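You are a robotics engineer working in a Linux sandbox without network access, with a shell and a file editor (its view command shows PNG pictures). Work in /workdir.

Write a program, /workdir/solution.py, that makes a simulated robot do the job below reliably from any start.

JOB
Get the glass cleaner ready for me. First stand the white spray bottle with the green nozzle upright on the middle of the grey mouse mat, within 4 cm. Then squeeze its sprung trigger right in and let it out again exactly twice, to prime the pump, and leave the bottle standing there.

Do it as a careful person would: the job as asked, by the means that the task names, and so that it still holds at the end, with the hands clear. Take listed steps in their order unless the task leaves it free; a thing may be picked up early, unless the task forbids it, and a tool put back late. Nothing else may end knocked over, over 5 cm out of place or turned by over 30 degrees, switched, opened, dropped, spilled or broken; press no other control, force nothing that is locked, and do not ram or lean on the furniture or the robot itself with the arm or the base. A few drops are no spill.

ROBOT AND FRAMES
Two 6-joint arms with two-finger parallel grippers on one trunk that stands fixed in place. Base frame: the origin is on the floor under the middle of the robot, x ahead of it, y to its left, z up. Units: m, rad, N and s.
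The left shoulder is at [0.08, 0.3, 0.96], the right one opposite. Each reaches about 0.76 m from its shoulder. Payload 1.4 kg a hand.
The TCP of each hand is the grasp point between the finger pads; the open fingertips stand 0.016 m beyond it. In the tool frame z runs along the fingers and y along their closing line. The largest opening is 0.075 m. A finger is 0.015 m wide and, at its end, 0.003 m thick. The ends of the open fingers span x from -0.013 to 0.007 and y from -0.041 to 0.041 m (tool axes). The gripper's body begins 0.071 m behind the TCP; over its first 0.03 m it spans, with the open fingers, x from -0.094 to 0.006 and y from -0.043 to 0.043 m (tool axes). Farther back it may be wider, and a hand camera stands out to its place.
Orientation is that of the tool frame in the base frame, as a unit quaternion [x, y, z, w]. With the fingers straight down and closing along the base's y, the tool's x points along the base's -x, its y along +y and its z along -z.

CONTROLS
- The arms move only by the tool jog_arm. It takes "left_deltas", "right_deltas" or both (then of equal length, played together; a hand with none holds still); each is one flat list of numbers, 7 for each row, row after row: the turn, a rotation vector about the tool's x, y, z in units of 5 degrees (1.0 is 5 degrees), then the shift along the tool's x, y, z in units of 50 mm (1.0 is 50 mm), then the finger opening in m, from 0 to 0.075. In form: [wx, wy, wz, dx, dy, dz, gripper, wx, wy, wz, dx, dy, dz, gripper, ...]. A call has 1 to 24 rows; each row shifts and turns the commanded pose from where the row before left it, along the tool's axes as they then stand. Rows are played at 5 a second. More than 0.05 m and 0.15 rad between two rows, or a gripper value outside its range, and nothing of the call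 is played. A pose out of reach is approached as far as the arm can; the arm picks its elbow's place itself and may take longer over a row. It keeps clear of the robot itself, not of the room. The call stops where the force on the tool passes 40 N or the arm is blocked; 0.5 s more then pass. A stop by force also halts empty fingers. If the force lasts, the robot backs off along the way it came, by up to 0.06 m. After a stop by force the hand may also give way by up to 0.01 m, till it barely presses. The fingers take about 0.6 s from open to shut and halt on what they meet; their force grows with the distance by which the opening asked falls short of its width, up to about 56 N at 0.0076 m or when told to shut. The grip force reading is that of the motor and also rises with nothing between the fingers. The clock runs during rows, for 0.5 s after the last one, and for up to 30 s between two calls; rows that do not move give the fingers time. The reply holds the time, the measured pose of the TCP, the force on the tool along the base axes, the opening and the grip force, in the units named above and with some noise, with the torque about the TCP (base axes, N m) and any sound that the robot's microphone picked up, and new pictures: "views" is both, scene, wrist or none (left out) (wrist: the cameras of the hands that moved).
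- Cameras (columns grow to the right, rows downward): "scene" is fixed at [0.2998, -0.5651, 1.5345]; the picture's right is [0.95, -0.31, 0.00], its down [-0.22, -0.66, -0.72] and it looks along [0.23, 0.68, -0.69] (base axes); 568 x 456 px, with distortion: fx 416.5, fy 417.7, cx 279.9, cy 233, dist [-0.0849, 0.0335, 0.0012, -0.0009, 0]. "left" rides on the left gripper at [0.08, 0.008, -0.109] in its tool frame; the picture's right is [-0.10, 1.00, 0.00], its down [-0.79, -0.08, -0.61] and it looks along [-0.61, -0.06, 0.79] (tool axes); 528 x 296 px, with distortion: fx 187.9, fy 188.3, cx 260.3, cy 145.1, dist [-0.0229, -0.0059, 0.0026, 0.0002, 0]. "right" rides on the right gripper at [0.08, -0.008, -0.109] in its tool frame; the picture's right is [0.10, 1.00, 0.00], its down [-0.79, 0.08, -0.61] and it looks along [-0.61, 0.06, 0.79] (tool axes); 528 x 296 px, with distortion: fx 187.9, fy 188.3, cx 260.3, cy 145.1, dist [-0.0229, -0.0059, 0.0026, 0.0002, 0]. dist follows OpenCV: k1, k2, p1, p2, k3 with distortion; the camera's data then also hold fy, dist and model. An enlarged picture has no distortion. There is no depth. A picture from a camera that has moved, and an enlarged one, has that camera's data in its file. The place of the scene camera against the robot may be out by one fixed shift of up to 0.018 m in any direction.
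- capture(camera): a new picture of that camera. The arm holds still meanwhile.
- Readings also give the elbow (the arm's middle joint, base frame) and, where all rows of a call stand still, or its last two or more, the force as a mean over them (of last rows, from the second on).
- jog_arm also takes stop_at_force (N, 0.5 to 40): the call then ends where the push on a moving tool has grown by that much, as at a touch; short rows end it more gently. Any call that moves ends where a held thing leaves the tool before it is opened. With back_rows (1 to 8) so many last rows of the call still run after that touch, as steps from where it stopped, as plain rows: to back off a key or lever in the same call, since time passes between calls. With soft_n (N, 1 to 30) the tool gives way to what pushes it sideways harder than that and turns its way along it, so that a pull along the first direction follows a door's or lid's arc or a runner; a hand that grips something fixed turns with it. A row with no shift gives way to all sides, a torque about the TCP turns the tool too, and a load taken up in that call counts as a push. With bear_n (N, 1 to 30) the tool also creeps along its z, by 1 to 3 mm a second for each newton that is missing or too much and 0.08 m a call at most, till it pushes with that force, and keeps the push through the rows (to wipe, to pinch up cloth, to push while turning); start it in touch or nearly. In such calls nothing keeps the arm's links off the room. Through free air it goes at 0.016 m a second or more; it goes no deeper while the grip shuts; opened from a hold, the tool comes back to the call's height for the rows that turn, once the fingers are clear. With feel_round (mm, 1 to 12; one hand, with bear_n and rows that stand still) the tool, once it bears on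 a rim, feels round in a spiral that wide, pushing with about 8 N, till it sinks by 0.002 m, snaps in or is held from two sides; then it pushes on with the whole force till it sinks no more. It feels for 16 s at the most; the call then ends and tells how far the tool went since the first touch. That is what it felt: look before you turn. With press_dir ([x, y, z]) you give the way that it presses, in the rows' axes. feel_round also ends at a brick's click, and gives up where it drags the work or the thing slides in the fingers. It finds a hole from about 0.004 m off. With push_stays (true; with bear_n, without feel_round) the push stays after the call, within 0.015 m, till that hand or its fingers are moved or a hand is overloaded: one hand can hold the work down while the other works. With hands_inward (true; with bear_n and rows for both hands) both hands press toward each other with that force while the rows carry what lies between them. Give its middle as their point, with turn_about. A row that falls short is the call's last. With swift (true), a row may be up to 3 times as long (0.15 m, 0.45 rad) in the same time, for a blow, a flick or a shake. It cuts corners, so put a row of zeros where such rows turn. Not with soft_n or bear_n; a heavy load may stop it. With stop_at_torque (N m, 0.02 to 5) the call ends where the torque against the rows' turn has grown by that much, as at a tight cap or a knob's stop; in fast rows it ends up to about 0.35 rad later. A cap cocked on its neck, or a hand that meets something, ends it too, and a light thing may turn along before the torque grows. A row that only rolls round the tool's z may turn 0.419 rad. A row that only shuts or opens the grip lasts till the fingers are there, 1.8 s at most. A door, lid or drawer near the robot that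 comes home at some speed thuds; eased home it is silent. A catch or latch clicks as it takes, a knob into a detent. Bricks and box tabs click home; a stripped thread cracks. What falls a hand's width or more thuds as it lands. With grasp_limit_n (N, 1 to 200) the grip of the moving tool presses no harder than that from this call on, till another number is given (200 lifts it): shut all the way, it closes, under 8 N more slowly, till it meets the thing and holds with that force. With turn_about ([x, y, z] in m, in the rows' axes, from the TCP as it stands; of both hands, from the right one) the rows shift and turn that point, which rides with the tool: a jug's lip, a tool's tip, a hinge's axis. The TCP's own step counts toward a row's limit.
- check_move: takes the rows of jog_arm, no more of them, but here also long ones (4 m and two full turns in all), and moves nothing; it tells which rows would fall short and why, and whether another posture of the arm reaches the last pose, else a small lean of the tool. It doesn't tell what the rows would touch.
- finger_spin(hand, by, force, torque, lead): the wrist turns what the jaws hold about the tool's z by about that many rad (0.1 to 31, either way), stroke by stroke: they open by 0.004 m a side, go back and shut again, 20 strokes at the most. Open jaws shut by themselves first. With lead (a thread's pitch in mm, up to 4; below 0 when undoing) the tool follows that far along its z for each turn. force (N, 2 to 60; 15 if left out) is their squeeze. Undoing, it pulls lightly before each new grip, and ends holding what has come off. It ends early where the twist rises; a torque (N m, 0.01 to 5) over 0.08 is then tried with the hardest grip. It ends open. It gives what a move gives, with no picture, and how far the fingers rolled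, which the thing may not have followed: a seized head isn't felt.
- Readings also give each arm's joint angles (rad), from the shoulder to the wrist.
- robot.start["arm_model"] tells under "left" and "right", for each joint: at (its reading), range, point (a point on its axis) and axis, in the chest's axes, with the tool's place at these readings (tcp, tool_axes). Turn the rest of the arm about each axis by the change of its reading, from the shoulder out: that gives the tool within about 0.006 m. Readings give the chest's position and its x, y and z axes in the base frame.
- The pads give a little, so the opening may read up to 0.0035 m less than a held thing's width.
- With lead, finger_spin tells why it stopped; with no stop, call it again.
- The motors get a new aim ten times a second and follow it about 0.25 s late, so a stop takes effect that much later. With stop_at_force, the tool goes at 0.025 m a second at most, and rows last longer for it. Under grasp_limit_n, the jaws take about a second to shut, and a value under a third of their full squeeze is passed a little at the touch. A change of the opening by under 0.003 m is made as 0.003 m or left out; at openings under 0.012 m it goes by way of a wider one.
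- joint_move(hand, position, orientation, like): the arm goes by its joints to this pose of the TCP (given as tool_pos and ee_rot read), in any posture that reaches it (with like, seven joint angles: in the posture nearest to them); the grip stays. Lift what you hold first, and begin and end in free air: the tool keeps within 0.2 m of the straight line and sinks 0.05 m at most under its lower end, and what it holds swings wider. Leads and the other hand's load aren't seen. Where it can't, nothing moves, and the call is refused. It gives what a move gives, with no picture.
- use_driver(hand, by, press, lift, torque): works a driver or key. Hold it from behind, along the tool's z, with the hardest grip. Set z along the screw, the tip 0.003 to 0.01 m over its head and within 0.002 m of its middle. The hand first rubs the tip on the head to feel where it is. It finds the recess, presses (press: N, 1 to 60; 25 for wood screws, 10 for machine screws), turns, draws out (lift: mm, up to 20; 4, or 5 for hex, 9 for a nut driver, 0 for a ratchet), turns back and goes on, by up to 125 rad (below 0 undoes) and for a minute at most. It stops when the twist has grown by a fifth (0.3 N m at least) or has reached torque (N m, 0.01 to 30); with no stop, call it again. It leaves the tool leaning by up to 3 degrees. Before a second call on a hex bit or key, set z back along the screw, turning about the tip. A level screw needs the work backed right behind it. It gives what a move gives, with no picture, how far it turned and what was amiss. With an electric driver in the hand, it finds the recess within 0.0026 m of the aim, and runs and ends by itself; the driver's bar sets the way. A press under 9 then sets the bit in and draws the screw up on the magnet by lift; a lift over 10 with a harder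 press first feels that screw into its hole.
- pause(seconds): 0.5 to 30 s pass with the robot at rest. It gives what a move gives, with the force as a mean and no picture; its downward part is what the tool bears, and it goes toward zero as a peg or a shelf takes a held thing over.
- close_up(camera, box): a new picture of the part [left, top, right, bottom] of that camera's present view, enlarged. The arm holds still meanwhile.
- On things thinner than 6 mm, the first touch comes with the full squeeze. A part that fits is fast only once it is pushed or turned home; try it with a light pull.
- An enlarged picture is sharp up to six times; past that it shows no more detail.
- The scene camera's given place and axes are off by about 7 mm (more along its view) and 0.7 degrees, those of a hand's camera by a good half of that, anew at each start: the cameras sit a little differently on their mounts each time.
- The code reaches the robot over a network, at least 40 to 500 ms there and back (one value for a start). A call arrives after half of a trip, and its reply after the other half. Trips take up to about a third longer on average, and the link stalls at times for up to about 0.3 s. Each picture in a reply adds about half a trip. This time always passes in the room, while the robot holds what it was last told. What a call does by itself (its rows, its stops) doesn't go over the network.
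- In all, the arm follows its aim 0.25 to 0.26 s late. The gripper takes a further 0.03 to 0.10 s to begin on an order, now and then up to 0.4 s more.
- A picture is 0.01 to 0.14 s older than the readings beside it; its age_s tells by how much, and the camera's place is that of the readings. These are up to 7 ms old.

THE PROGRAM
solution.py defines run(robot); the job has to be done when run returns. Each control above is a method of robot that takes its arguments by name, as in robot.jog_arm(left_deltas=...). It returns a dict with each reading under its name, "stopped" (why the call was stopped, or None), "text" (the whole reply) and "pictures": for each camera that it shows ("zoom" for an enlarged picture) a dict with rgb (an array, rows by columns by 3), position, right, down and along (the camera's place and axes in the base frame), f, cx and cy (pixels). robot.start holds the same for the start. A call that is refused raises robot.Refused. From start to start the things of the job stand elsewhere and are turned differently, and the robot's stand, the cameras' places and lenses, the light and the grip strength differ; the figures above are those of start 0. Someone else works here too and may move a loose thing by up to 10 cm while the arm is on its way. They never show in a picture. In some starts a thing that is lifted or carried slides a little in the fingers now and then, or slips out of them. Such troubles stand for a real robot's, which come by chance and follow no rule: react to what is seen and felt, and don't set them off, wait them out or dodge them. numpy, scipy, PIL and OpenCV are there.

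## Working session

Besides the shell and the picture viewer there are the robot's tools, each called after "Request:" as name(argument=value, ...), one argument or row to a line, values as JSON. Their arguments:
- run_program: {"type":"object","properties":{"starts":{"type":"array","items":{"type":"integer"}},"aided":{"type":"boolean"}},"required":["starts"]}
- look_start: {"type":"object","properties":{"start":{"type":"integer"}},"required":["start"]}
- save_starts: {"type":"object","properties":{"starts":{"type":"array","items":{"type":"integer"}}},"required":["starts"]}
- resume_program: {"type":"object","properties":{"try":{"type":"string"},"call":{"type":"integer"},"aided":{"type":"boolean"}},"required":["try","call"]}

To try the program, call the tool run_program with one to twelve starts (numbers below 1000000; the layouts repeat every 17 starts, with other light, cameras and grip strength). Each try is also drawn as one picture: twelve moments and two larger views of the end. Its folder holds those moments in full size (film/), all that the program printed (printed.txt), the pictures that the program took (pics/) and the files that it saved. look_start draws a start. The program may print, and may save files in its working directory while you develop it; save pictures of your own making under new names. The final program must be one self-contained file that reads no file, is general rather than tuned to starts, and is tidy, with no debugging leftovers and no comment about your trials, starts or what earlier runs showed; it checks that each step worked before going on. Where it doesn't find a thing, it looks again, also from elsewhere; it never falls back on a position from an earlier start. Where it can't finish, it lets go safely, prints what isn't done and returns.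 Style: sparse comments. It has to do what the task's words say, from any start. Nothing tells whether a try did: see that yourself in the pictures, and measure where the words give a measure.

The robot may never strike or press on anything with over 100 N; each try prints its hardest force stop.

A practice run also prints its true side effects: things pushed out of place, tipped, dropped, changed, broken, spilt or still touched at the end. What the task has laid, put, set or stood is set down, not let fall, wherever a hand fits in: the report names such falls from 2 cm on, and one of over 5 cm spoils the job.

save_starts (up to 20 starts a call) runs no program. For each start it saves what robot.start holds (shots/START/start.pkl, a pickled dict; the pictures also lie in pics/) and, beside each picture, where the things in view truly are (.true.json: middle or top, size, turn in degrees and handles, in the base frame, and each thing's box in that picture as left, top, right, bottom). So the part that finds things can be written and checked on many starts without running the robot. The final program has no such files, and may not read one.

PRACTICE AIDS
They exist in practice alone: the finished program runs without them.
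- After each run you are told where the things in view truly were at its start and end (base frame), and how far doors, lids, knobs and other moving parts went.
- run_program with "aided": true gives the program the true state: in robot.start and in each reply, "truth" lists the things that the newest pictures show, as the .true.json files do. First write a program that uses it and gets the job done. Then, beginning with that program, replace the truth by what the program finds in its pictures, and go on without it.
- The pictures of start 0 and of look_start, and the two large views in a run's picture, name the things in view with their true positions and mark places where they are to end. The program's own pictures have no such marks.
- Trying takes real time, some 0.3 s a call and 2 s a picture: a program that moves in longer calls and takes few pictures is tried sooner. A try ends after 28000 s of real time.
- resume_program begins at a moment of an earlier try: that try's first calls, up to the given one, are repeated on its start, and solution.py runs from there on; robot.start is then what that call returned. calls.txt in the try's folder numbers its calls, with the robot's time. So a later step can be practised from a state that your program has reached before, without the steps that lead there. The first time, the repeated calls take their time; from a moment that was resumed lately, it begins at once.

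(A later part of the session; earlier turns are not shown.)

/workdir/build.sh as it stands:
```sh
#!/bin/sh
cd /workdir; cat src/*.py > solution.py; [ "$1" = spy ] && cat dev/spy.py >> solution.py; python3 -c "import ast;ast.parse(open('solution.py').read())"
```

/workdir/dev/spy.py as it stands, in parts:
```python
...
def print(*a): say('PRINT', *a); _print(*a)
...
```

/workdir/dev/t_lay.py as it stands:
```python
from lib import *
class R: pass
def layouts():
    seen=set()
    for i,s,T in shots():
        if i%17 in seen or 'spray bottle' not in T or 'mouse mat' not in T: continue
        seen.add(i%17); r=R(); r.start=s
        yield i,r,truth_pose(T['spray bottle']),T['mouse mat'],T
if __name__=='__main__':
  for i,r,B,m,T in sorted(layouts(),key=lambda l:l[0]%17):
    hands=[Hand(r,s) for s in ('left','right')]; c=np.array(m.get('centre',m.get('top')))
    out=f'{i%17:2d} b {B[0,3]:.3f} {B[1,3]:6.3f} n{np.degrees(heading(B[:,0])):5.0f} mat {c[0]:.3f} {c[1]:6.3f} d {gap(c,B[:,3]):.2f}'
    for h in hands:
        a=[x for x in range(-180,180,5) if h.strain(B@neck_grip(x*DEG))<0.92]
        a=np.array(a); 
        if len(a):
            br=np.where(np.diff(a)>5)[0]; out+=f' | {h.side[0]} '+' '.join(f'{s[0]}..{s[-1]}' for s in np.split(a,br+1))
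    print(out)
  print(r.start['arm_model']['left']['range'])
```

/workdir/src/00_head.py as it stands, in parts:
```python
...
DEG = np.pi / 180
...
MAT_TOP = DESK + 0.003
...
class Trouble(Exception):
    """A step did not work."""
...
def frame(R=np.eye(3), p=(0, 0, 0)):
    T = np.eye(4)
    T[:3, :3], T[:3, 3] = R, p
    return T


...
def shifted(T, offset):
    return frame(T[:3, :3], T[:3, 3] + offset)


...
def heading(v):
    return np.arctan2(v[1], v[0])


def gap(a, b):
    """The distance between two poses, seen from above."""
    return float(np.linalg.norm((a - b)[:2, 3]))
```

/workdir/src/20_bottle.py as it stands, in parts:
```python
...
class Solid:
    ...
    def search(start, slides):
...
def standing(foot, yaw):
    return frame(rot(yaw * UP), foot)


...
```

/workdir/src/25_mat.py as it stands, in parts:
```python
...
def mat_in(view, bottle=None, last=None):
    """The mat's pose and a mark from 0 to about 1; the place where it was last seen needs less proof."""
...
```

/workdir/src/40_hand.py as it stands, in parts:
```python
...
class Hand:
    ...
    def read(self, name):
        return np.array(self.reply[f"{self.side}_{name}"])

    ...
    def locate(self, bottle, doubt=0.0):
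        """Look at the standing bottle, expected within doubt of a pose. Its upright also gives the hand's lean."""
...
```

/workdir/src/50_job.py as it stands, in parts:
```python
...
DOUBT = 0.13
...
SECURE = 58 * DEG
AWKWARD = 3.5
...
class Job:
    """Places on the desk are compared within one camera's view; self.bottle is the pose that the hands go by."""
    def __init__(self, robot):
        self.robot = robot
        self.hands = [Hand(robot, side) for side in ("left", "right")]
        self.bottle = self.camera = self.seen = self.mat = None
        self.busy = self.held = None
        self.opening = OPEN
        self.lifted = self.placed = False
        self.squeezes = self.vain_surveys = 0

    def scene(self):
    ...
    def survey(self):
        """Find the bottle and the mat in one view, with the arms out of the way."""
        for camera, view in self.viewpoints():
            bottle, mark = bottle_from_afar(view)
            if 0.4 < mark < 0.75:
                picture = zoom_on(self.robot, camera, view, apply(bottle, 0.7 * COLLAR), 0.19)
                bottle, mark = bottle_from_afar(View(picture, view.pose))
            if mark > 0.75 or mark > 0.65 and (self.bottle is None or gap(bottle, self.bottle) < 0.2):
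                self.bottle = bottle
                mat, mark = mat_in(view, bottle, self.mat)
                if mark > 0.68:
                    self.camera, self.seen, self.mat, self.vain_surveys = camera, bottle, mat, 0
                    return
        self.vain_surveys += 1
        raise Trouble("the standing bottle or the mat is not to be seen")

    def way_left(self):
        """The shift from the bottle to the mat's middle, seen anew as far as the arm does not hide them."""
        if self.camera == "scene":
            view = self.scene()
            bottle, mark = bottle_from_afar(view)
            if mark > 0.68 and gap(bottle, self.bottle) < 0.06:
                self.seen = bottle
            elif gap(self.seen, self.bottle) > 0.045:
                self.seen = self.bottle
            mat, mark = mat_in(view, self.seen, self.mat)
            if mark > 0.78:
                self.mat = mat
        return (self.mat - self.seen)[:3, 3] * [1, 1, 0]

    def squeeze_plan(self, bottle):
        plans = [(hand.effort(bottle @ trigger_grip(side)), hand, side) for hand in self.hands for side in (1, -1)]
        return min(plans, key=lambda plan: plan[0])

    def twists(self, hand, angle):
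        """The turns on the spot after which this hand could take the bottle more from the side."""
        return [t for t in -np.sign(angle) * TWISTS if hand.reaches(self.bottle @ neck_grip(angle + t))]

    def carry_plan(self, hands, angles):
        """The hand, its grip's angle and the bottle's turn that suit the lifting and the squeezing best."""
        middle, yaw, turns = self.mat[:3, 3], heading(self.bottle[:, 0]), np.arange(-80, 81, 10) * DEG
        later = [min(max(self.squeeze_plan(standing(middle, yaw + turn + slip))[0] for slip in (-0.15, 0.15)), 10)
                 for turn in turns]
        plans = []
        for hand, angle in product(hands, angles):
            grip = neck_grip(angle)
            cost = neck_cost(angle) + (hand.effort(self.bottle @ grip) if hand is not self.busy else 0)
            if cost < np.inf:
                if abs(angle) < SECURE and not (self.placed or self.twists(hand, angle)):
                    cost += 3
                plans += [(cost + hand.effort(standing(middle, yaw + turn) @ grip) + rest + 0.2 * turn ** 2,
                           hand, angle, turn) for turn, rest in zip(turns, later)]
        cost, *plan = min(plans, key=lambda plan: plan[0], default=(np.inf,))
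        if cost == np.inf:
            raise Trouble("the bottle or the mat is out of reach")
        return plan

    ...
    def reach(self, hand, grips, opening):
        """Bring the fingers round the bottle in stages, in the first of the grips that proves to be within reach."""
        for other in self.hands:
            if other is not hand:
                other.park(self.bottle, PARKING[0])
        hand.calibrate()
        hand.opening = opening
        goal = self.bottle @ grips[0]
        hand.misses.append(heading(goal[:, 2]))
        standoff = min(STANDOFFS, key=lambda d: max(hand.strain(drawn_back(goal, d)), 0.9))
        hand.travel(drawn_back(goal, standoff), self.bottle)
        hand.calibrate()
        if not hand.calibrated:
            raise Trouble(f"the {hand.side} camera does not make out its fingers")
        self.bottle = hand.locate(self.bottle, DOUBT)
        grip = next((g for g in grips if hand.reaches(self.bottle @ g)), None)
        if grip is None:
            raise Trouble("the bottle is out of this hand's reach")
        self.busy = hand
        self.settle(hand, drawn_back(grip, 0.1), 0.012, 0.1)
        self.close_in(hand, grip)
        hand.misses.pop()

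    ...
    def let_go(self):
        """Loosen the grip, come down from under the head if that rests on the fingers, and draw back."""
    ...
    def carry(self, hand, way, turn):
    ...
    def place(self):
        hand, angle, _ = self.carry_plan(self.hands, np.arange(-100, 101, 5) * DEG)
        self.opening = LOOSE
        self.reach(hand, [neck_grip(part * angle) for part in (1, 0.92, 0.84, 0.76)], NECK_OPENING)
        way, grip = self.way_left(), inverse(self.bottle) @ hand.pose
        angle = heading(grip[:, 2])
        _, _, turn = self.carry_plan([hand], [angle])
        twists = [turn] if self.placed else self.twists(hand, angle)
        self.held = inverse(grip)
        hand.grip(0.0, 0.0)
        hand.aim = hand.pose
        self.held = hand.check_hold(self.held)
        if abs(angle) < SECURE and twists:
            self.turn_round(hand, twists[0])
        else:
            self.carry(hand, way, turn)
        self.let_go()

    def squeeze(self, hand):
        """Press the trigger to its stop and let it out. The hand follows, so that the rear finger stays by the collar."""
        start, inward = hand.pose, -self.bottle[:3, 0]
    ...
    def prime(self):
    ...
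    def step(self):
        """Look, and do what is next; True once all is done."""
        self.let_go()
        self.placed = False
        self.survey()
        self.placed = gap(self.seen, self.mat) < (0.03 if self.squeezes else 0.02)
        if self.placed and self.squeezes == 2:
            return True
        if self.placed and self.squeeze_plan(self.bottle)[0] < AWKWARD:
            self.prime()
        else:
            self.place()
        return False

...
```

```bash
cd /workdir && python3 - <<'E'
p='src/50_job.py'; s=open(p).read()
def rep(a,b):
    global s
    assert s.count(a)==1,a
    s=s.replace(a,b)
rep('''        self.busy = self.held = None
''','''        self.bias = {camera: np.zeros(3) for camera in ("scene", "left", "right")}
        self.busy = self.held = None
''')
rep('''        self.squeezes = self.vain_surveys = 0
''','''        self.squeezes = self.vain_surveys = self.turns = 0
''')
rep('''        """Find the bottle and the mat in one view, with the arms out of the way."""
''','''        """Find the bottle and the mat in one view. A bottle that has stayed where a hand saw it gives the view's bias."""
''')
rep('''                self.bottle = bottle
                mat, mark = mat_in(view, bottle, self.mat)
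''','''                if camera == self.camera and gap(bottle, self.seen) < 0.01:
                    self.bias[camera] = (self.bottle - bottle)[:3, 3] * [1, 1, 0]
                self.bottle = shifted(bottle, self.bias[camera])
                mat, mark = mat_in(view, bottle, self.mat)
''')
rep('''            if mark > 0.68 and gap(bottle, self.bottle) < 0.06:
                self.seen = bottle
            elif gap(self.seen, self.bottle) > 0.045:
                self.seen = self.bottle
''','''            if mark > 0.68 and gap(bottle, self.seen) < 0.07:
                self.seen = bottle
''')
rep('''        middle, yaw, turns = self.mat[:3, 3], heading(self.bottle[:, 0]), np.arange(-80, 81, 10) * DEG
''','''        middle, yaw = self.mat[:3, 3] + self.bias[self.camera], heading(self.bottle[:, 0])
        turns = np.arange(-80, 81, 10) * DEG
''')
rep('''        self.bottle = hand.locate(self.bottle, DOUBT)
        grip = next(''','''        expected, self.bottle = self.bottle, hand.locate(self.bottle, DOUBT)
        if self.camera == "scene" and gap(expected, self.bottle) > 0.045:
            hand.misses.pop()
            raise Trouble("the bottle is not where it was seen")
        grip = next(''')
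rep('''            self.carry(hand, way, turn)
        self.let_go()
''','''            self.carry(hand, way, turn)
        self.let_go()
        for hand in self.hands:
            hand.misses.clear()
''')
rep('''        if self.placed and self.squeeze_plan(self.bottle)[0] < AWKWARD:
            self.prime()
        else:
            self.place()
''','''        if self.placed and self.squeeze_plan(self.bottle)[0] < AWKWARD + max(self.turns - 1, 0):
            self.prime()
        else:
            self.turns += self.placed
            self.place()
''')
open(p,'w').write(s)
E
./build.sh spy; grep -n "twists\|SECURE" src/50_job.py
```

```text
10:SECURE = 58 * DEG
94:    def twists(self, hand, angle):
109:                if abs(angle) < SECURE and not (self.placed or self.twists(hand, angle)):
230:        twists = [turn] if self.placed else self.twists(hand, angle)
235:        if abs(angle) < SECURE and twists:
236:            self.turn_round(hand, twists[0])
```

Request:
run_program(
  starts=[68,1,21],
  aided=true,
)

```text
start 68: the program ran to its end; ended at 136 s after 56 calls; force stops 0; side effects: none; picture: runs/049_start68/film.png
truly, at the start (base frame, m): spray bottle middle [0.736, 0.059, 0.935], turned 117.0 degrees; mouse mat middle [0.511, 0.288, 0.802], turned -109.0 degrees; spray bottle trigger middle [0.753, 0.026, 1.025], turned to -0.0 degrees (shut 0.0, open 20.0); yellow order book cover middle [0.651, 0.251, 0.63], turned to -0.0 degrees (shut 0.0, open 185.0); mobile phone middle [0.75, 0.258, 0.805], turned -115.0 degrees; yellow order book middle [0.647, 0.25, 0.625], turned -6.0 degrees; dial middle [0.78, 0.49, 0.848], turned to 0.0 degrees (shut 0.0, open 355.0); timer middle [0.78, 0.49, 0.817], turned -100.0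 degrees
truly, at the end (base frame, m): spray bottle middle [0.512, 0.278, 0.938], turned 136.0 degrees; mouse mat middle [0.511, 0.288, 0.802], turned -109.0 degrees; spray bottle trigger middle [0.539, 0.253, 1.029], turned to -0.0 degrees (shut 0.0, open 20.0)
truly, parts that move: spray bottle trigger turns from 0 (shut) to 20 (open) degrees: -0 at the start, -0 to 20 on the way, -0 at the end; yellow order book cover turns from 0 (shut) to 185 (open) degrees: -0 at the start, -0 to -0 on the way, -0 at the end; dial turns from 0 (shut) to 355 (open) degrees: 0 at the start, 0 to 0 on the way, 0 at the end; black hardback notebook cover turns from 0 (shut) to 185 (open) degrees: -0 at the start, -0 to -0 on the way, -0 at the end; small brown notebook cover turns from 0 (shut) to 180 (open) degrees: -0 at the start, -0 to -0 on the way, -0 at the end; pink exercise book cover turns from 0 (shut) to 185 (open) degrees: -0 at the start, -0 to -0 on the way, -0 at the end; red diary cover turns from 0 (shut) to 185 (open) degrees: -0 at the start, -0 to -0 on the way, -0 at the end; white notebook cover turns from 0 (shut) to 180 (open) degrees: 0 at the start, 0 to 0 on the way, 0 at the end
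Setback: the bottle is not where it was seen
Done: the bottle stands on the middle of the mat and its pump is primed.

start 1: the program ran to its end; ended at 127 s after 53 calls; force stops 0; side effects: none; picture: runs/049_start1/film.png
truly, at the start (base frame, m): spray bottle middle [0.654, -0.092, 0.935], turned 174.0 degrees; mouse mat middle [0.502, 0.199, 0.802], turned 88.0 degrees; spray bottle trigger middle [0.691, -0.096, 1.025], turned to -0.0 degrees (shut 0.0, open 20.0); dial middle [0.78, 0.34, 0.848], turned to 0.0 degrees (shut 0.0, open 355.0); timer middle [0.78, 0.34, 0.817], turned -100.0 degrees; mobile phone middle [0.75, 0.108, 0.805], turned -115.0 degrees; yellow order book cover middle [0.651, 0.101, 0.63], turned to -0.0 degrees (shut 0.0, open 185.0); yellow order book middle [0.647, 0.1, 0.625], turned -6.0 degrees
truly, at the end (base frame, m): spray bottle middle [0.503, 0.188, 0.938], turned 138.0 degrees; mouse mat middle [0.502, 0.199, 0.802], turned 88.0 degrees; spray bottle trigger middle [0.531, 0.163, 1.029], turned to -0.0 degrees (shut 0.0, open 20.0)
truly, parts that move: spray bottle trigger turns from 0 (shut) to 20 (open) degrees: -0 at the start, -0 to 20 on the way, -0 at the end; dial turns from 0 (shut) to 355 (open) degrees: 0 at the start, 0 to 0 on the way, 0 at the end; yellow order book cover turns from 0 (shut) to 185 (open) degrees: -0 at the start, -0 to -0 on the way, -0 at the end; red hardback notebook cover turns from 0 (shut) to 185 (open) degrees: -0 at the start, -0 to -0 on the way, -0 at the end; maroon notebook cover turns from 0 (shut) to 180 (open) degrees: 0 at the start, 0 to 0 on the way, 0 at the end; lilac notebook cover turns from 0 (shut) to 180 (open) degrees: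 0 at the start, 0 to 0 on the way, 0 at the end; tablet cover turns from 0 (shut) to 180 (open) degrees: -0 at the start, -0 to -0 on the way, -0 at the end
Setback: the bottle is not where it was seen
Done: the bottle stands on the middle of the mat and its pump is primed.

start 21: the program ran to its end; ended at 212 s after 82 calls; force stops 0; side effects: none; picture: runs/049_start21/film.png
truly, at the start (base frame, m): spray bottle middle [0.627, -0.145, 0.935], turned 104.0 degrees; mouse mat middle [0.541, 0.181, 0.802], turned 24.0 degrees; spray bottle trigger middle [0.635, -0.181, 1.025], turned to -0.0 degrees (shut 0.0, open 20.0); dial middle [0.83, 0.29, 0.848], turned to 0.0 degrees (shut 0.0, open 355.0); timer middle [0.83, 0.29, 0.817], turned -100.0 degrees; keyboard middle [0.7, 0.615, 0.813], turned -88.0 degrees
truly, at the end (base frame, m): spray bottle middle [0.531, 0.176, 0.938], turned 126.0 degrees; mouse mat middle [0.541, 0.181, 0.802], turned 24.0 degrees; spray bottle trigger middle [0.553, 0.146, 1.029], turned to -0.0 degrees (shut 0.0, open 20.0); computer mouse middle [0.48, 0.95, 0.819], turned -90.0 degrees
truly, parts that move: spray bottle trigger turns from 0 (shut) to 20 (open) degrees: -0 at the start, -0 to 20 on the way, -0 at the end; dial turns from 0 (shut) to 355 (open) degrees: 0 at the start, 0 to 0 on the way, 0 at the end; red hardback notebook cover turns from 0 (shut) to 185 (open) degrees: -0 at the start, -0 to -0 on the way, -0 at the end; yellow order book cover turns from 0 (shut) to 185 (open) degrees: -0 at the start, -0 to -0 on the way, -0 at the end; maroon notebook cover turns from 0 (shut) to 180 (open) degrees: 0 at the start, 0 to 0 on the way, 0 at the end; lilac notebook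 cover turns from 0 (shut) to 180 (open) degrees: 0 at the start, 0 to 0 on the way, 0 at the end; white notebook cover turns from 0 (shut) to 180 (open) degrees: 0 at the start, 0 to 0 on the way, 0 at the end; tablet cover turns from 0 (shut) to 180 (open) degrees: -0 at the start, -0 to -0 on the way, -0 at the end
Setback: the bottle is not where it was seen
Done: the bottle stands on the middle of the mat and its pump is primed.
```

```bash
cd /workdir && for s in 68 1 21; do echo == $s; grep -E "^plan|PRINT|  way|true|afar|mat |near|locate" runs/049_start$s/spy.txt | cut -c1-110 | head -22; done; grep -E "^plan|PRINT|  way|true|afar" runs/049_start21/spy.txt | cut -c1-110 | uniq -f1
```

```text
== 68
#3   true [736.  59. 935.] yaw -63.0 tilt 0 trig -0.0 mat [511. 288.]
  afar 0.81 [734.7  -4.1 803. ] -66
  mat 0.93 [515.2 217.4 802.9] 71
plan right grip 90 turn 10 from [734.7  -4.1 803. ] -66
#4   true [736.  59. 935.] yaw -63.0 tilt 0 trig -0.0 mat [511. 288.]
#7   true [736.  59. 935.] yaw -63.0 tilt 0 trig -0.0 mat [511. 288.]
  near 0.80
  locate [736.3  64.4 822.2] -64 hand [192.2 -67.5 168.7] yaw 87.6 pitch -5.0 roll -2.2 lean [-0.6 -1.8]
PRINT Setback: the bottle is not where it was seen
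#10   true [736.  59. 935.] yaw -63.0 tilt 0 trig -0.0 mat [511. 288.]
  afar 0.81 [734.7  -4.1 803. ] -66
  mat 1.10 [515.1 217.3 802.8] 71
plan left grip 65 turn 20 from [736.3  64.4 803. ] -66
#11   true [736.  59. 935.] yaw -63.0 tilt 0 trig -0.0 mat [511. 288.]
#14   true [736.  59. 935.] yaw -63.0 tilt 0 trig -0.0 mat [511. 288.]
  near 0.80
  locate [744.8  54.6 835.7] -65 hand [172.3  14.3 149.8] yaw 65.1 pitch -2.8 roll 0.7 lean [ 2.  -0.7]
#16   true [736.  59. 935.] yaw -63.0 tilt 0 trig -0.0 mat [511. 288.]
  locate [729.3  61.3 824.1] -64 hand [ 89.3  -9.1 197.7] yaw 63.4 pitch -3.9 roll 0.2 lean [ 2.6 -0.8]
#18   true [736.  59. 935.] yaw -63.0 tilt 0 trig -0.0 mat [511. 288.]
  locate [728.6  60.3 821.3] -63 hand [ 47.5  -0.4 185.4] yaw 63.6 pitch -2.6 roll 0.9 lean [ 4.4 -1. ]
#20   true [736.  59. 935.] yaw -63.0 tilt 0 trig -0.0 mat [511. 288.]
== 1
#3   true [654. -92. 935.] yaw -6.0 tilt 0 trig -0.0 mat [502. 199.]
  afar 0.86 [656.  -38.8 803. ] -5
  mat 0.95 [505.1 229.5 802.7] 89
plan right grip 65 turn -40 from [656.  -38.8 803. ] -5
#4   true [654. -92. 935.] yaw -6.0 tilt 0 trig -0.0 mat [502. 199.]
#6   true [654. -92. 935.] yaw -6.0 tilt 0 trig -0.0 mat [502. 199.]
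  near 0.63
  locate [649.9 -85.8 813.8] -8 hand [124.   14.7 175.4] yaw 66.9 pitch -3.3 roll 2.6 lean [1.3 1.9]
PRINT Setback: the bottle is not where it was seen
#8   true [654. -92. 935.] yaw -6.0 tilt 0 trig -0.0 mat [502. 199.]
  afar 0.86 [654.2 -55.2 803. ] -6
  mat 1.13 [505.1 229.4 802.7] 89
plan right grip 65 turn -40 from [654.2 -55.2 803. ] -6
#10   true [654. -92. 935.] yaw -6.0 tilt 0 trig -0.0 mat [502. 199.]
  near 0.66
  locate [654.1 -80.8 816.5] -8 hand [145.2   7.7 169.4] yaw 66.8 pitch -3.8 roll 0.4 lean [1.5 2.1]
#12   true [654. -92. 935.] yaw -6.0 tilt 0 trig -0.0 mat [502. 199.]
  locate [650.8 -85.4 814.4] -8 hand [ 98.1   3.4 186.7] yaw 65.2 pitch -4.1 roll 0.3 lean [1.6 2.3]
#14   true [654. -92. 935.] yaw -6.0 tilt 0 trig -0.0 mat [502. 199.]
  locate [649.1 -87.  814.5] -7 hand [ 45.3  -0.6 184.6] yaw 64.3 pitch -4.0 roll 0.3 lean [1.7 2.3]
#16   true [654. -92. 935.] yaw -6.0 tilt 0 trig -0.0 mat [502. 199.]
  locate [647.9 -87.5 814.8] -7 hand [  3.3  -1.4 183.2] yaw 64.7 pitch -3.9 roll 0.0 lean [2.1 2.2]
== 21
#3   true [ 627. -145.  935.] yaw -76.0 tilt 0 trig -0.0 mat [541. 181.]
  afar 0.84 [ 612.1 -171.2  803. ] -77
  mat 0.93 [527.3 139.7 802.7] 25
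plan right grip 90 turn 20 from [ 612.1 -171.2  803. ] -77
#4   true [ 627. -145.  935.] yaw -76.0 tilt 0 trig -0.0 mat [541. 181.]
#6   true [ 627. -145.  935.] yaw -76.0 tilt 0 trig -0.0 mat [541. 181.]
  near 0.83
  locate [ 646.3 -146.8  791.5] -78 hand [199.8 -19.2 199.3] yaw 91.1 pitch -4.5 roll -1.0 lean [ 0.2 -0.8]
#8   true [ 627. -145.  935.] yaw -76.0 tilt 0 trig -0.0 mat [541. 181.]
  locate [ 640.3 -145.   795.6] -79 hand [ 99.2  -0.5 182. ] yaw 90.1 pitch -4.9 roll -0.4 lean [-0.7 -0.9]
#10   true [ 627. -145.  935.] yaw -76.0 tilt 0 trig -0.0 mat [541. 181.]
  locate [ 637.9 -142.6  796.8] -78 hand [ 44.7  -3.  184.9] yaw 89.2 pitch -4.5 roll -0.0 lean [-0.8 -0.9]
#12   true [ 627. -146.  935.] yaw -75.0 tilt 0 trig -0.0 mat [541. 181.]
  locate [ 635.7 -141.1  796.4] -77 hand [  0.5  -1.7 184.8] yaw 89.7 pitch -4.7 roll 0.0 lean [-1.4 -1. ]
#13   true [ 627. -146.  935.] yaw -75.0 tilt 0 trig -0.0 mat [541. 181.]
  afar 0.83 [ 611.8 -171.8  803. ] -75
  mat 0.84 [528.8 138.6 802.9] 26
  way [-83.1 310.4  -0. ]
plan right grip 90 turn 20 from [ 635.7 -141.1  796.4] -77
#15   true [ 627. -146.  935.] yaw -75.0 tilt 0 trig -0.0 mat [541. 181.]
#18   true [533. 154. 941.] yaw -77.0 tilt 11 trig -0.0 mat [541. 181.]
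#20   true [512. 145. 939.] yaw -77.0 tilt 1 trig -0.0 mat [541. 181.]
#3   true [ 627. -145.  935.] yaw -76.0 tilt 0 trig -0.0 mat [541. 181.]
  afar 0.84 [ 612.1 -171.2  803. ] -77
plan right grip 90 turn 20 from [ 612.1 -171.2  803. ] -77
#4   true [ 627. -145.  935.] yaw -76.0 tilt 0 trig -0.0 mat [541. 181.]
#12   true [ 627. -146.  935.] yaw -75.0 tilt 0 trig -0.0 mat [541. 181.]
  afar 0.83 [ 611.8 -171.8  803. ] -75
  way [-83.1 310.4  -0. ]
plan right grip 90 turn 20 from [ 635.7 -141.1  796.4] -77
#15   true [ 627. -146.  935.] yaw -75.0 tilt 0 trig -0.0 mat [541. 181.]
#18   true [533. 154. 941.] yaw -77.0 tilt 11 trig -0.0 mat [541. 181.]
#20   true [512. 145. 939.] yaw -77.0 tilt 1 trig -0.0 mat [541. 181.]
#22   true [509. 147. 939.] yaw -77.0 tilt 1 trig -0.0 mat [541. 181.]
  afar 0.77 [497.6 112.6 803. ] -79
  way [28.6 31.3 -0. ]
#29   true [509. 143. 938.] yaw -76.0 tilt 0 trig -0.0 mat [541. 181.]
  afar 0.90 [495.3 101.2 803. ] -80
plan right grip 100 turn 20 from [495.3 101.2 803. ] -80
#32   true [509. 143. 938.] yaw -76.0 tilt 0 trig -0.0 mat [541. 181.]
PRINT Setback: the bottle is not where it was seen
#35   true [509. 143. 938.] yaw -76.0 tilt 0 trig -0.0 mat [541. 181.]
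  afar 0.90 [495. 100. 803.] -80
plan right grip 100 turn 20 from [522.1 141.7 803. ] -80
#38   true [509. 143. 938.] yaw -76.0 tilt 0 trig -0.0 mat [541. 181.]
#44   true [511. 143. 938.] yaw -75.0 tilt 1 trig -0.0 mat [541. 181.]
  afar 0.87 [494.   95.1 803. ] -80
  way [32.1 49.  -0. ]
plan right grip 99 turn 20 from [517.9 147.5 805. ] -77
#47   true [510. 143. 938.] yaw -75.0 tilt 0 trig -0.0 mat [541. 181.]
#50   true [541. 187. 940.] yaw -55.0 tilt 5 trig -0.0 mat [541. 181.]
#52   true [540. 186. 939.] yaw -54.0 tilt 4 trig -0.0 mat [541. 181.]
#54   true [536. 182. 939.] yaw -54.0 tilt 2 trig -0.0 mat [541. 181.]
  afar 0.72 [519.5 147.  803. ] -57
  way [ 5.8 -0.1 -0. ]
#60   true [531. 180. 938.] yaw -51.0 tilt 0 trig -0.0 mat [541. 181.]
  afar 0.90 [518.6 144.6 803. ] -52
#63   true [531. 180. 938.] yaw -51.0 tilt 0 trig -0.0 mat [541. 181.]
#69   true [532. 180. 938.] yaw -51.0 tilt 0 trig -0.0 mat [541. 181.]
  afar 0.68 [517.4 145.  803. ] -50
  way [ 6.7  2.1 -0. ]
#74   true [531. 178. 938.] yaw -53.0 tilt 0 trig -0.0 mat [541. 181.]
#78   true [531. 176. 938.] yaw -54.0 tilt 0 trig -0.0 mat [541. 181.]
  afar 0.90 [518.3 141.1 803. ] -55
PRINT Done: the bottle stands on the middle of the mat and its pump is primed.
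```

```bash
cd /workdir && cat dev/t_plan.py; sed -n 92,118p src/50_job.py; sed -n 220,246p src/50_job.py
```

```text
from t_lay import *
for i,r,B,m,T in sorted(layouts(),key=lambda l:l[0]%17):
    j=Job(r); j.bottle=B; j.mat=frame(p=m.get('centre',m.get('top'))); t=time.time()
    h,a,turn=j.carry_plan(j.hands,np.arange(-100,101,5)*DEG); E=standing(j.mat[:3,3],heading(B[:,0])+turn); c,h2,side=j.squeeze_plan(E); g=neck_grip(a)
    print(f'{i%17:2d} {h.side:5s} grip {a/DEG:4.0f} turn {turn/DEG:3.0f} pick hd {heading((B@g)[:,2])/DEG:4.0f} st {h.strain(B@g):.2f} {h.strain(drawn_back(B@g,.16)):.2f} place hd {heading((E@g)[:,2])/DEG:4.0f} st {h.strain(E@g):.2f} {h.strain(drawn_back(E@g,.11)):.2f} | {h2.side:5s} {side:2d} hd {heading((E@trigger_grip(side))[:,2])/DEG:4.0f} cost {c:.2f} st {h2.strain(drawn_back(E@trigger_grip(side),.16)):.2f} t {time.time()-t:.1f}')
        return min(plans, key=lambda plan: plan[0])

    def twists(self, hand, angle):
        """The turns on the spot after which this hand could take the bottle more from the side."""
        return [t for t in -np.sign(angle) * TWISTS if hand.reaches(self.bottle @ neck_grip(angle + t))]

    def carry_plan(self, hands, angles):
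        """The hand, its grip's angle and the bottle's turn that suit the lifting and the squeezing best."""
        middle, yaw = self.mat[:3, 3] + self.bias[self.camera], heading(self.bottle[:, 0])
        turns = np.arange(-80, 81, 10) * DEG
        later = [min(max(self.squeeze_plan(standing(middle, yaw + turn + slip))[0] for slip in (-0.15, 0.15)), 10)
                 for turn in turns]
        plans = []
        for hand, angle in product(hands, angles):
            grip = neck_grip(angle)
            cost = neck_cost(angle) + (hand.effort(self.bottle @ grip) if hand is not self.busy else 0)
            if cost < np.inf:
                if abs(angle) < SECURE and not (self.placed or self.twists(hand, angle)):
                    cost += 3
                plans += [(cost + hand.effort(standing(middle, yaw + turn) @ grip) + rest + 0.2 * turn ** 2,
                           hand, angle, turn) for turn, rest in zip(turns, later)]
        cost, *plan = min(plans, key=lambda plan: plan[0], default=(np.inf,))
        if cost == np.inf:
            raise Trouble("the bottle or the mat is out of reach")
        return plan

    def in_place(self, hand, grip, tolerance):
            if np.linalg.norm(way) < 0.013 or has_slid(inverse(self.held)):
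                return

    def place(self):
        hand, angle, _ = self.carry_plan(self.hands, np.arange(-100, 101, 5) * DEG)
        self.opening = LOOSE
        self.reach(hand, [neck_grip(part * angle) for part in (1, 0.92, 0.84, 0.76)], NECK_OPENING)
        way, grip = self.way_left(), inverse(self.bottle) @ hand.pose
        angle = heading(grip[:, 2])
        _, _, turn = self.carry_plan([hand], [angle])
        twists = [turn] if self.placed else self.twists(hand, angle)
        self.held = inverse(grip)
        hand.grip(0.0, 0.0)
        hand.aim = hand.pose
        self.held = hand.check_hold(self.held)
        if abs(angle) < SECURE and twists:
            self.turn_round(hand, twists[0])
        else:
            self.carry(hand, way, turn)
        self.let_go()
        for hand in self.hands:
            hand.misses.clear()

    def squeeze(self, hand):
        """Press the trigger to its stop and let it out. The hand follows, so that the rear finger stays by the collar."""
        start, inward = hand.pose, -self.bottle[:3, 0]
        path = [shifted(start, d * inward) for d in (0, 0.002, 0.004) + (0.0055,) * 6]
```

```bash
cd /workdir/dev && cat t_lay.py; cat > t_seq.py <<'E'
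from t_lay import *
from multiprocessing import Pool
L={l[0]%17:l for l in layouts()}
def sim(a):
    lay,seed,near=a
    i,r,B,m,T=L[lay]; rng=np.random.default_rng(seed+100*lay)
    j=Job(r); j.camera='scene'; j.mat=frame(p=m.get('centre',m.get('top')))
    ang=np.arange(-100,101,5)*DEG
    def off(lo,hi):
        t=rng.uniform(0,7); return rng.uniform(lo,hi)*np.array([np.cos(t),np.sin(t),0])
    j.bottle=shifted(B,off(0,0.02) if seed%2 else off(0.04,0.1)) if not near else B
    j.bottle[2,3]=MAT_TOP
    log=[]; first=near
    for k in range(10):
        j.busy=None
        j.placed=gap(j.bottle,j.mat)<0.02
        if j.placed and j.squeeze_plan(j.bottle)[0]<AWKWARD+max(j.turns-1,0): return lay,log
        j.turns+=j.placed
        try: h,a,turn=j.carry_plan(j.hands,ang)
        except Trouble: return lay,log+['X']
        j.busy=h
        tw=j.twist(h,a,turn) if hasattr(j,'twist') else (([turn] if j.placed else j.twists(h,a))+[None])[0] if abs(a)<SECURE else None
        yaw=heading(j.bottle[:,0])
        if tw is not None:
            j.bottle=standing(j.bottle[:3,3]+off(0,0.008),yaw+tw*rng.uniform(.85,1)); log.append('t')
        else:
            j.bottle=standing(j.mat[:3,3]+(off(0.02,0.05) if first else off(0,0.015)),yaw+turn+rng.normal()*(12 if first else 3)*DEG); first=False
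            log.append('c' if abs(a)>=SECURE else f'R{abs(a)/DEG:.0f}')
    return lay,log+['L']
if __name__=='__main__':
    for near in (False,True):
        with Pool(8) as p: R=p.map(sim,[(l,s,near) for l in sorted(L) for s in range(12)])
        print('near',near,'n',len(R),'risky',sum(any(x[0]=='R' for x in g) for _,g in R),'fail',sum(g[-1] in 'XL' for _,g in R),'steps',np.mean([len(g) for _,g in R]))
        for l in sorted(L):
            b=[' '.join(g) for k,g in R if k==l and (len(g)>3 or any(x[0] in 'RXL' for x in g))]
            if b: print('  ',l,b)
E
nproc; time python3 t_seq.py
```

```text
from lib import *
class R: pass
def layouts():
    seen=set()
    for i,s,T in shots():
        if i%17 in seen or 'spray bottle' not in T or 'mouse mat' not in T: continue
        seen.add(i%17); r=R(); r.start=s
        yield i,r,truth_pose(T['spray bottle']),T['mouse mat'],T
if __name__=='__main__':
  for i,r,B,m,T in sorted(layouts(),key=lambda l:l[0]%17):
    hands=[Hand(r,s) for s in ('left','right')]; c=np.array(m.get('centre',m.get('top')))
    out=f'{i%17:2d} b {B[0,3]:.3f} {B[1,3]:6.3f} n{np.degrees(heading(B[:,0])):5.0f} mat {c[0]:.3f} {c[1]:6.3f} d {gap(c,B[:,3]):.2f}'
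    for h in hands:
        a=[x for x in range(-180,180,5) if h.strain(B@neck_grip(x*DEG))<0.92]
        a=np.array(a); 
        if len(a):
            br=np.where(np.diff(a)>5)[0]; out+=f' | {h.side[0]} '+' '.join(f'{s[0]}..{s[-1]}' for s in np.split(a,br+1))
    print(out)
  print(r.start['arm_model']['left']['range'])
2
near False n 204 risky 0 fail 5 steps 1.1862745098039216
   0 ['X']
   14 ['X', 'X']
   15 ['X', 'X']
near True n 204 risky 0 fail 0 steps 2.2401960784313726
real	0m18.757s
user	0m36.070s
sys	0m0.221s
```

```bash
cd /workdir/dev && sed -i "s/return lay,log+\['X'\]/return lay,log+[f'X{j.bottle[:2,3]} {heading(j.bottle[:,0])\/DEG:.0f}']/; s/(12 if first else 3)/(30 if first else 3)/; s/g\[-1\] in 'XL'/g[-1][0] in 'XL'/; s/range(12)/range(24)/" t_seq.py && time python3 t_seq.py; cd ..; python3 - <<'E'
import glob,re
# how far the bottle was moved by someone else in logged aided runs
for f in sorted(glob.glob('/workdir/runs/*/spy.txt')):
    P=[]
    for l in open(f):
        if re.search(r'/0 f\d\d',l): break
        m=re.search(r'true \[\s*(\S+)\s+(\S+)',l)
        if m: P.append((float(m[1]),float(m[2])))
    if P and max(abs(P[0][0]-P[-1][0]),abs(P[0][1]-P[-1][1]))>15: print(f.split('/')[3],P[0],P[-1])
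E
```

```text
near False n 408 risky 1 fail 12 steps 1.2009803921568627
   0 ['X[0.802 0.084] -63', 'X[0.79  0.034] -63']
   6 ['X[ 0.819 -0.178] 94']
   11 ['X[ 0.802 -0.023] -91', 'X[0.781 0.001] -91']
   14 ['X[ 0.822 -0.01 ] 49', 'X[0.79  0.047] 49', 't R50', 'X[ 0.785 -0.007] 49']
   15 ['X[ 0.783 -0.021] 75', 'X[0.822 0.013] 75', 'X[ 0.809 -0.072] 75', 'X[0.781 0.019] 75']
near True n 408 risky 0 fail 5 steps 2.247549019607843
   8 ['c X[0.543 0.245] -174', 'c X[0.557 0.214] -160', 'c X[0.559 0.245] -178']
   10 ['c X[0.571 0.248] -165']
   13 ['t c t c']
   14 ['t c X[0.564 0.218] -172']
037_start20 (692.0, -116.0) (726.0, -186.0)
real	0m36.690s
user	1m11.965s
sys	0m0.182s
```

```bash
cd /workdir/dev && python3 - <<'E'
from t_lay import *
for i,r,B,m,T in sorted(layouts(),key=lambda l:l[0]%17):
    c=np.array(m.get('centre',m.get('top')))
    tm=[t['centre'] for k,t in T.items() if k=='timer']
    print(f'{i%17:2d} b {B[0,3]:.3f} {B[1,3]:6.3f} n{np.degrees(heading(B[:,0])):5.0f} mat {c[0]:.3f} {c[1]:6.3f}',tm)
E
python3 t_plan.py
```

```text
 0 b 0.735  0.062 n  -63 mat 0.511  0.288 [[0.78, 0.49, 0.817]]
 1 b 0.651 -0.092 n   -6 mat 0.502  0.199 [[0.78, 0.34, 0.817]]
 2 b 0.707 -0.129 n   -0 mat 0.521  0.106 [[0.78, 0.34, 0.817]]
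 3 b 0.689 -0.118 n   30 mat 0.498  0.096 [[0.78, 0.34, 0.817]]
 4 b 0.626 -0.142 n  -76 mat 0.541  0.181 [[0.83, 0.29, 0.817]]
 5 b 0.690 -0.047 n  -36 mat 0.491  0.174 [[0.78, 0.39, 0.817]]
 6 b 0.752 -0.188 n   94 mat 0.444 -0.043 [[0.73, 0.24, 0.817]]
 7 b 0.708 -0.117 n  -25 mat 0.496  0.113 [[0.78, 0.34, 0.817]]
 8 b 0.691 -0.107 n   68 mat 0.519  0.229 [[0.78, 0.34, 0.817]]
 9 b 0.655 -0.137 n -105 mat 0.540  0.141 [[0.78, 0.29, 0.817]]
10 b 0.676 -0.080 n   77 mat 0.554  0.207 [[0.83, 0.39, 0.817]]
11 b 0.729 -0.043 n  -91 mat 0.580  0.170 [[0.83, 0.39, 0.817]]
12 b 0.691 -0.084 n  -27 mat 0.519  0.141 [[0.78, 0.34, 0.817]]
13 b 0.682 -0.083 n   10 mat 0.491  0.216 [[0.78, 0.34, 0.817]]
14 b 0.750 -0.035 n   49 mat 0.519  0.232 [[0.78, 0.39, 0.817]]
15 b 0.741 -0.039 n   75 mat 0.547  0.118 [[0.83, 0.39, 0.817]]
16 b 0.688 -0.102 n  -16 mat 0.498  0.167 [[0.78, 0.34, 0.817]]Traceback (most recent call last):
  File "/workdir/dev/t_plan.py", line 4, in <module>
    h,a,turn=j.carry_plan(j.hands,np.arange(-100,101,5)*DEG); E=standing(j.mat[:3,3],heading(B[:,0])+turn); c,h2,side=j.squeeze_plan(E); g=neck_grip(a)
             ~~~~~~~~~~~~^^^^^^^^^^^^^^^^^^^^^^^^^^^^^^^^^^^
  File "<string>", line 916, in carry_plan
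KeyError: None
```

```bash
cd /workdir/dev && sed -i "s/j=Job(r); j.bottle=B/j=Job(r); j.camera='scene'; j.bottle=B/" t_plan.py && python3 - <<'E'
s=open('t_seq.py').read()
s=s.replace("    j.bottle[2,3]=MAT_TOP\n","    j.bottle=standing(B[:3,3]+off(0,0.025),rng.uniform(-130,130)*DEG); j.bottle[2,3]=MAT_TOP; j.mat=shifted(j.mat,off(0,0.04)); y0=heading(j.bottle[:,0])/DEG\n")
s=s.replace("log=[]; first","log=[]; first").replace("for near in (False,True)","for near in (False,)").replace("f'R{abs(a)/DEG:.0f}'","f'R{abs(a)/DEG:.0f}({j.mat[:2,3]} y0 {y0:.0f} turn {turn/DEG:.0f} {h.side})'").replace("range(24)","range(40)")
open('t_seq2.py','w').write(s)
E
time python3 t_seq2.py
```

```text
near False n 680 risky 1 fail 0 steps 1.1720588235294118
   0 ['c c c c c', 't c c c', 't R35([0.472 0.288] y0 -47 turn 10 left)']
   14 ['t t t t c']
real	0m20.021s
user	0m39.262s
sys	0m0.170s
```

```bash
cd /workdir && python3 - <<'E'
p='src/50_job.py'; s=open(p).read()
def rep(a,b):
    global s
    assert s.count(a)==1,a
    s=s.replace(a,b)
rep("AWKWARD + max(self.turns - 1, 0):","AWKWARD + 0.5 * self.turns:")
rep('''        for hand in self.hands:
            hand.misses.clear()

    def squeeze(''','''        for each in self.hands:
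            each.misses.clear()

    def squeeze(''')
rep('''        """Find the bottle and the mat in one view. A bottle that has stayed where a hand saw it gives the view's bias."""
''','''        """Find the bottle and the mat in one view. A bottle that a hand has just seen gives that view's bias."""
''')
open(p,'w').write(s)
E
sed -i 's/AWKWARD+max(j.turns-1,0)/AWKWARD+.5*j.turns/' dev/t_seq*.py
./build.sh && cp solution.py dev/final_v5.py && awk 'length>124{print FILENAME": "FNR": "length}' solution.py; python3 -m pyflakes solution.py 2>&1 | head; wc -l solution.py; grep -nE "open\(|pickle|truth|spy" solution.py
```

```text
python3.13: No module named pyflakes
1121 solution.py
```

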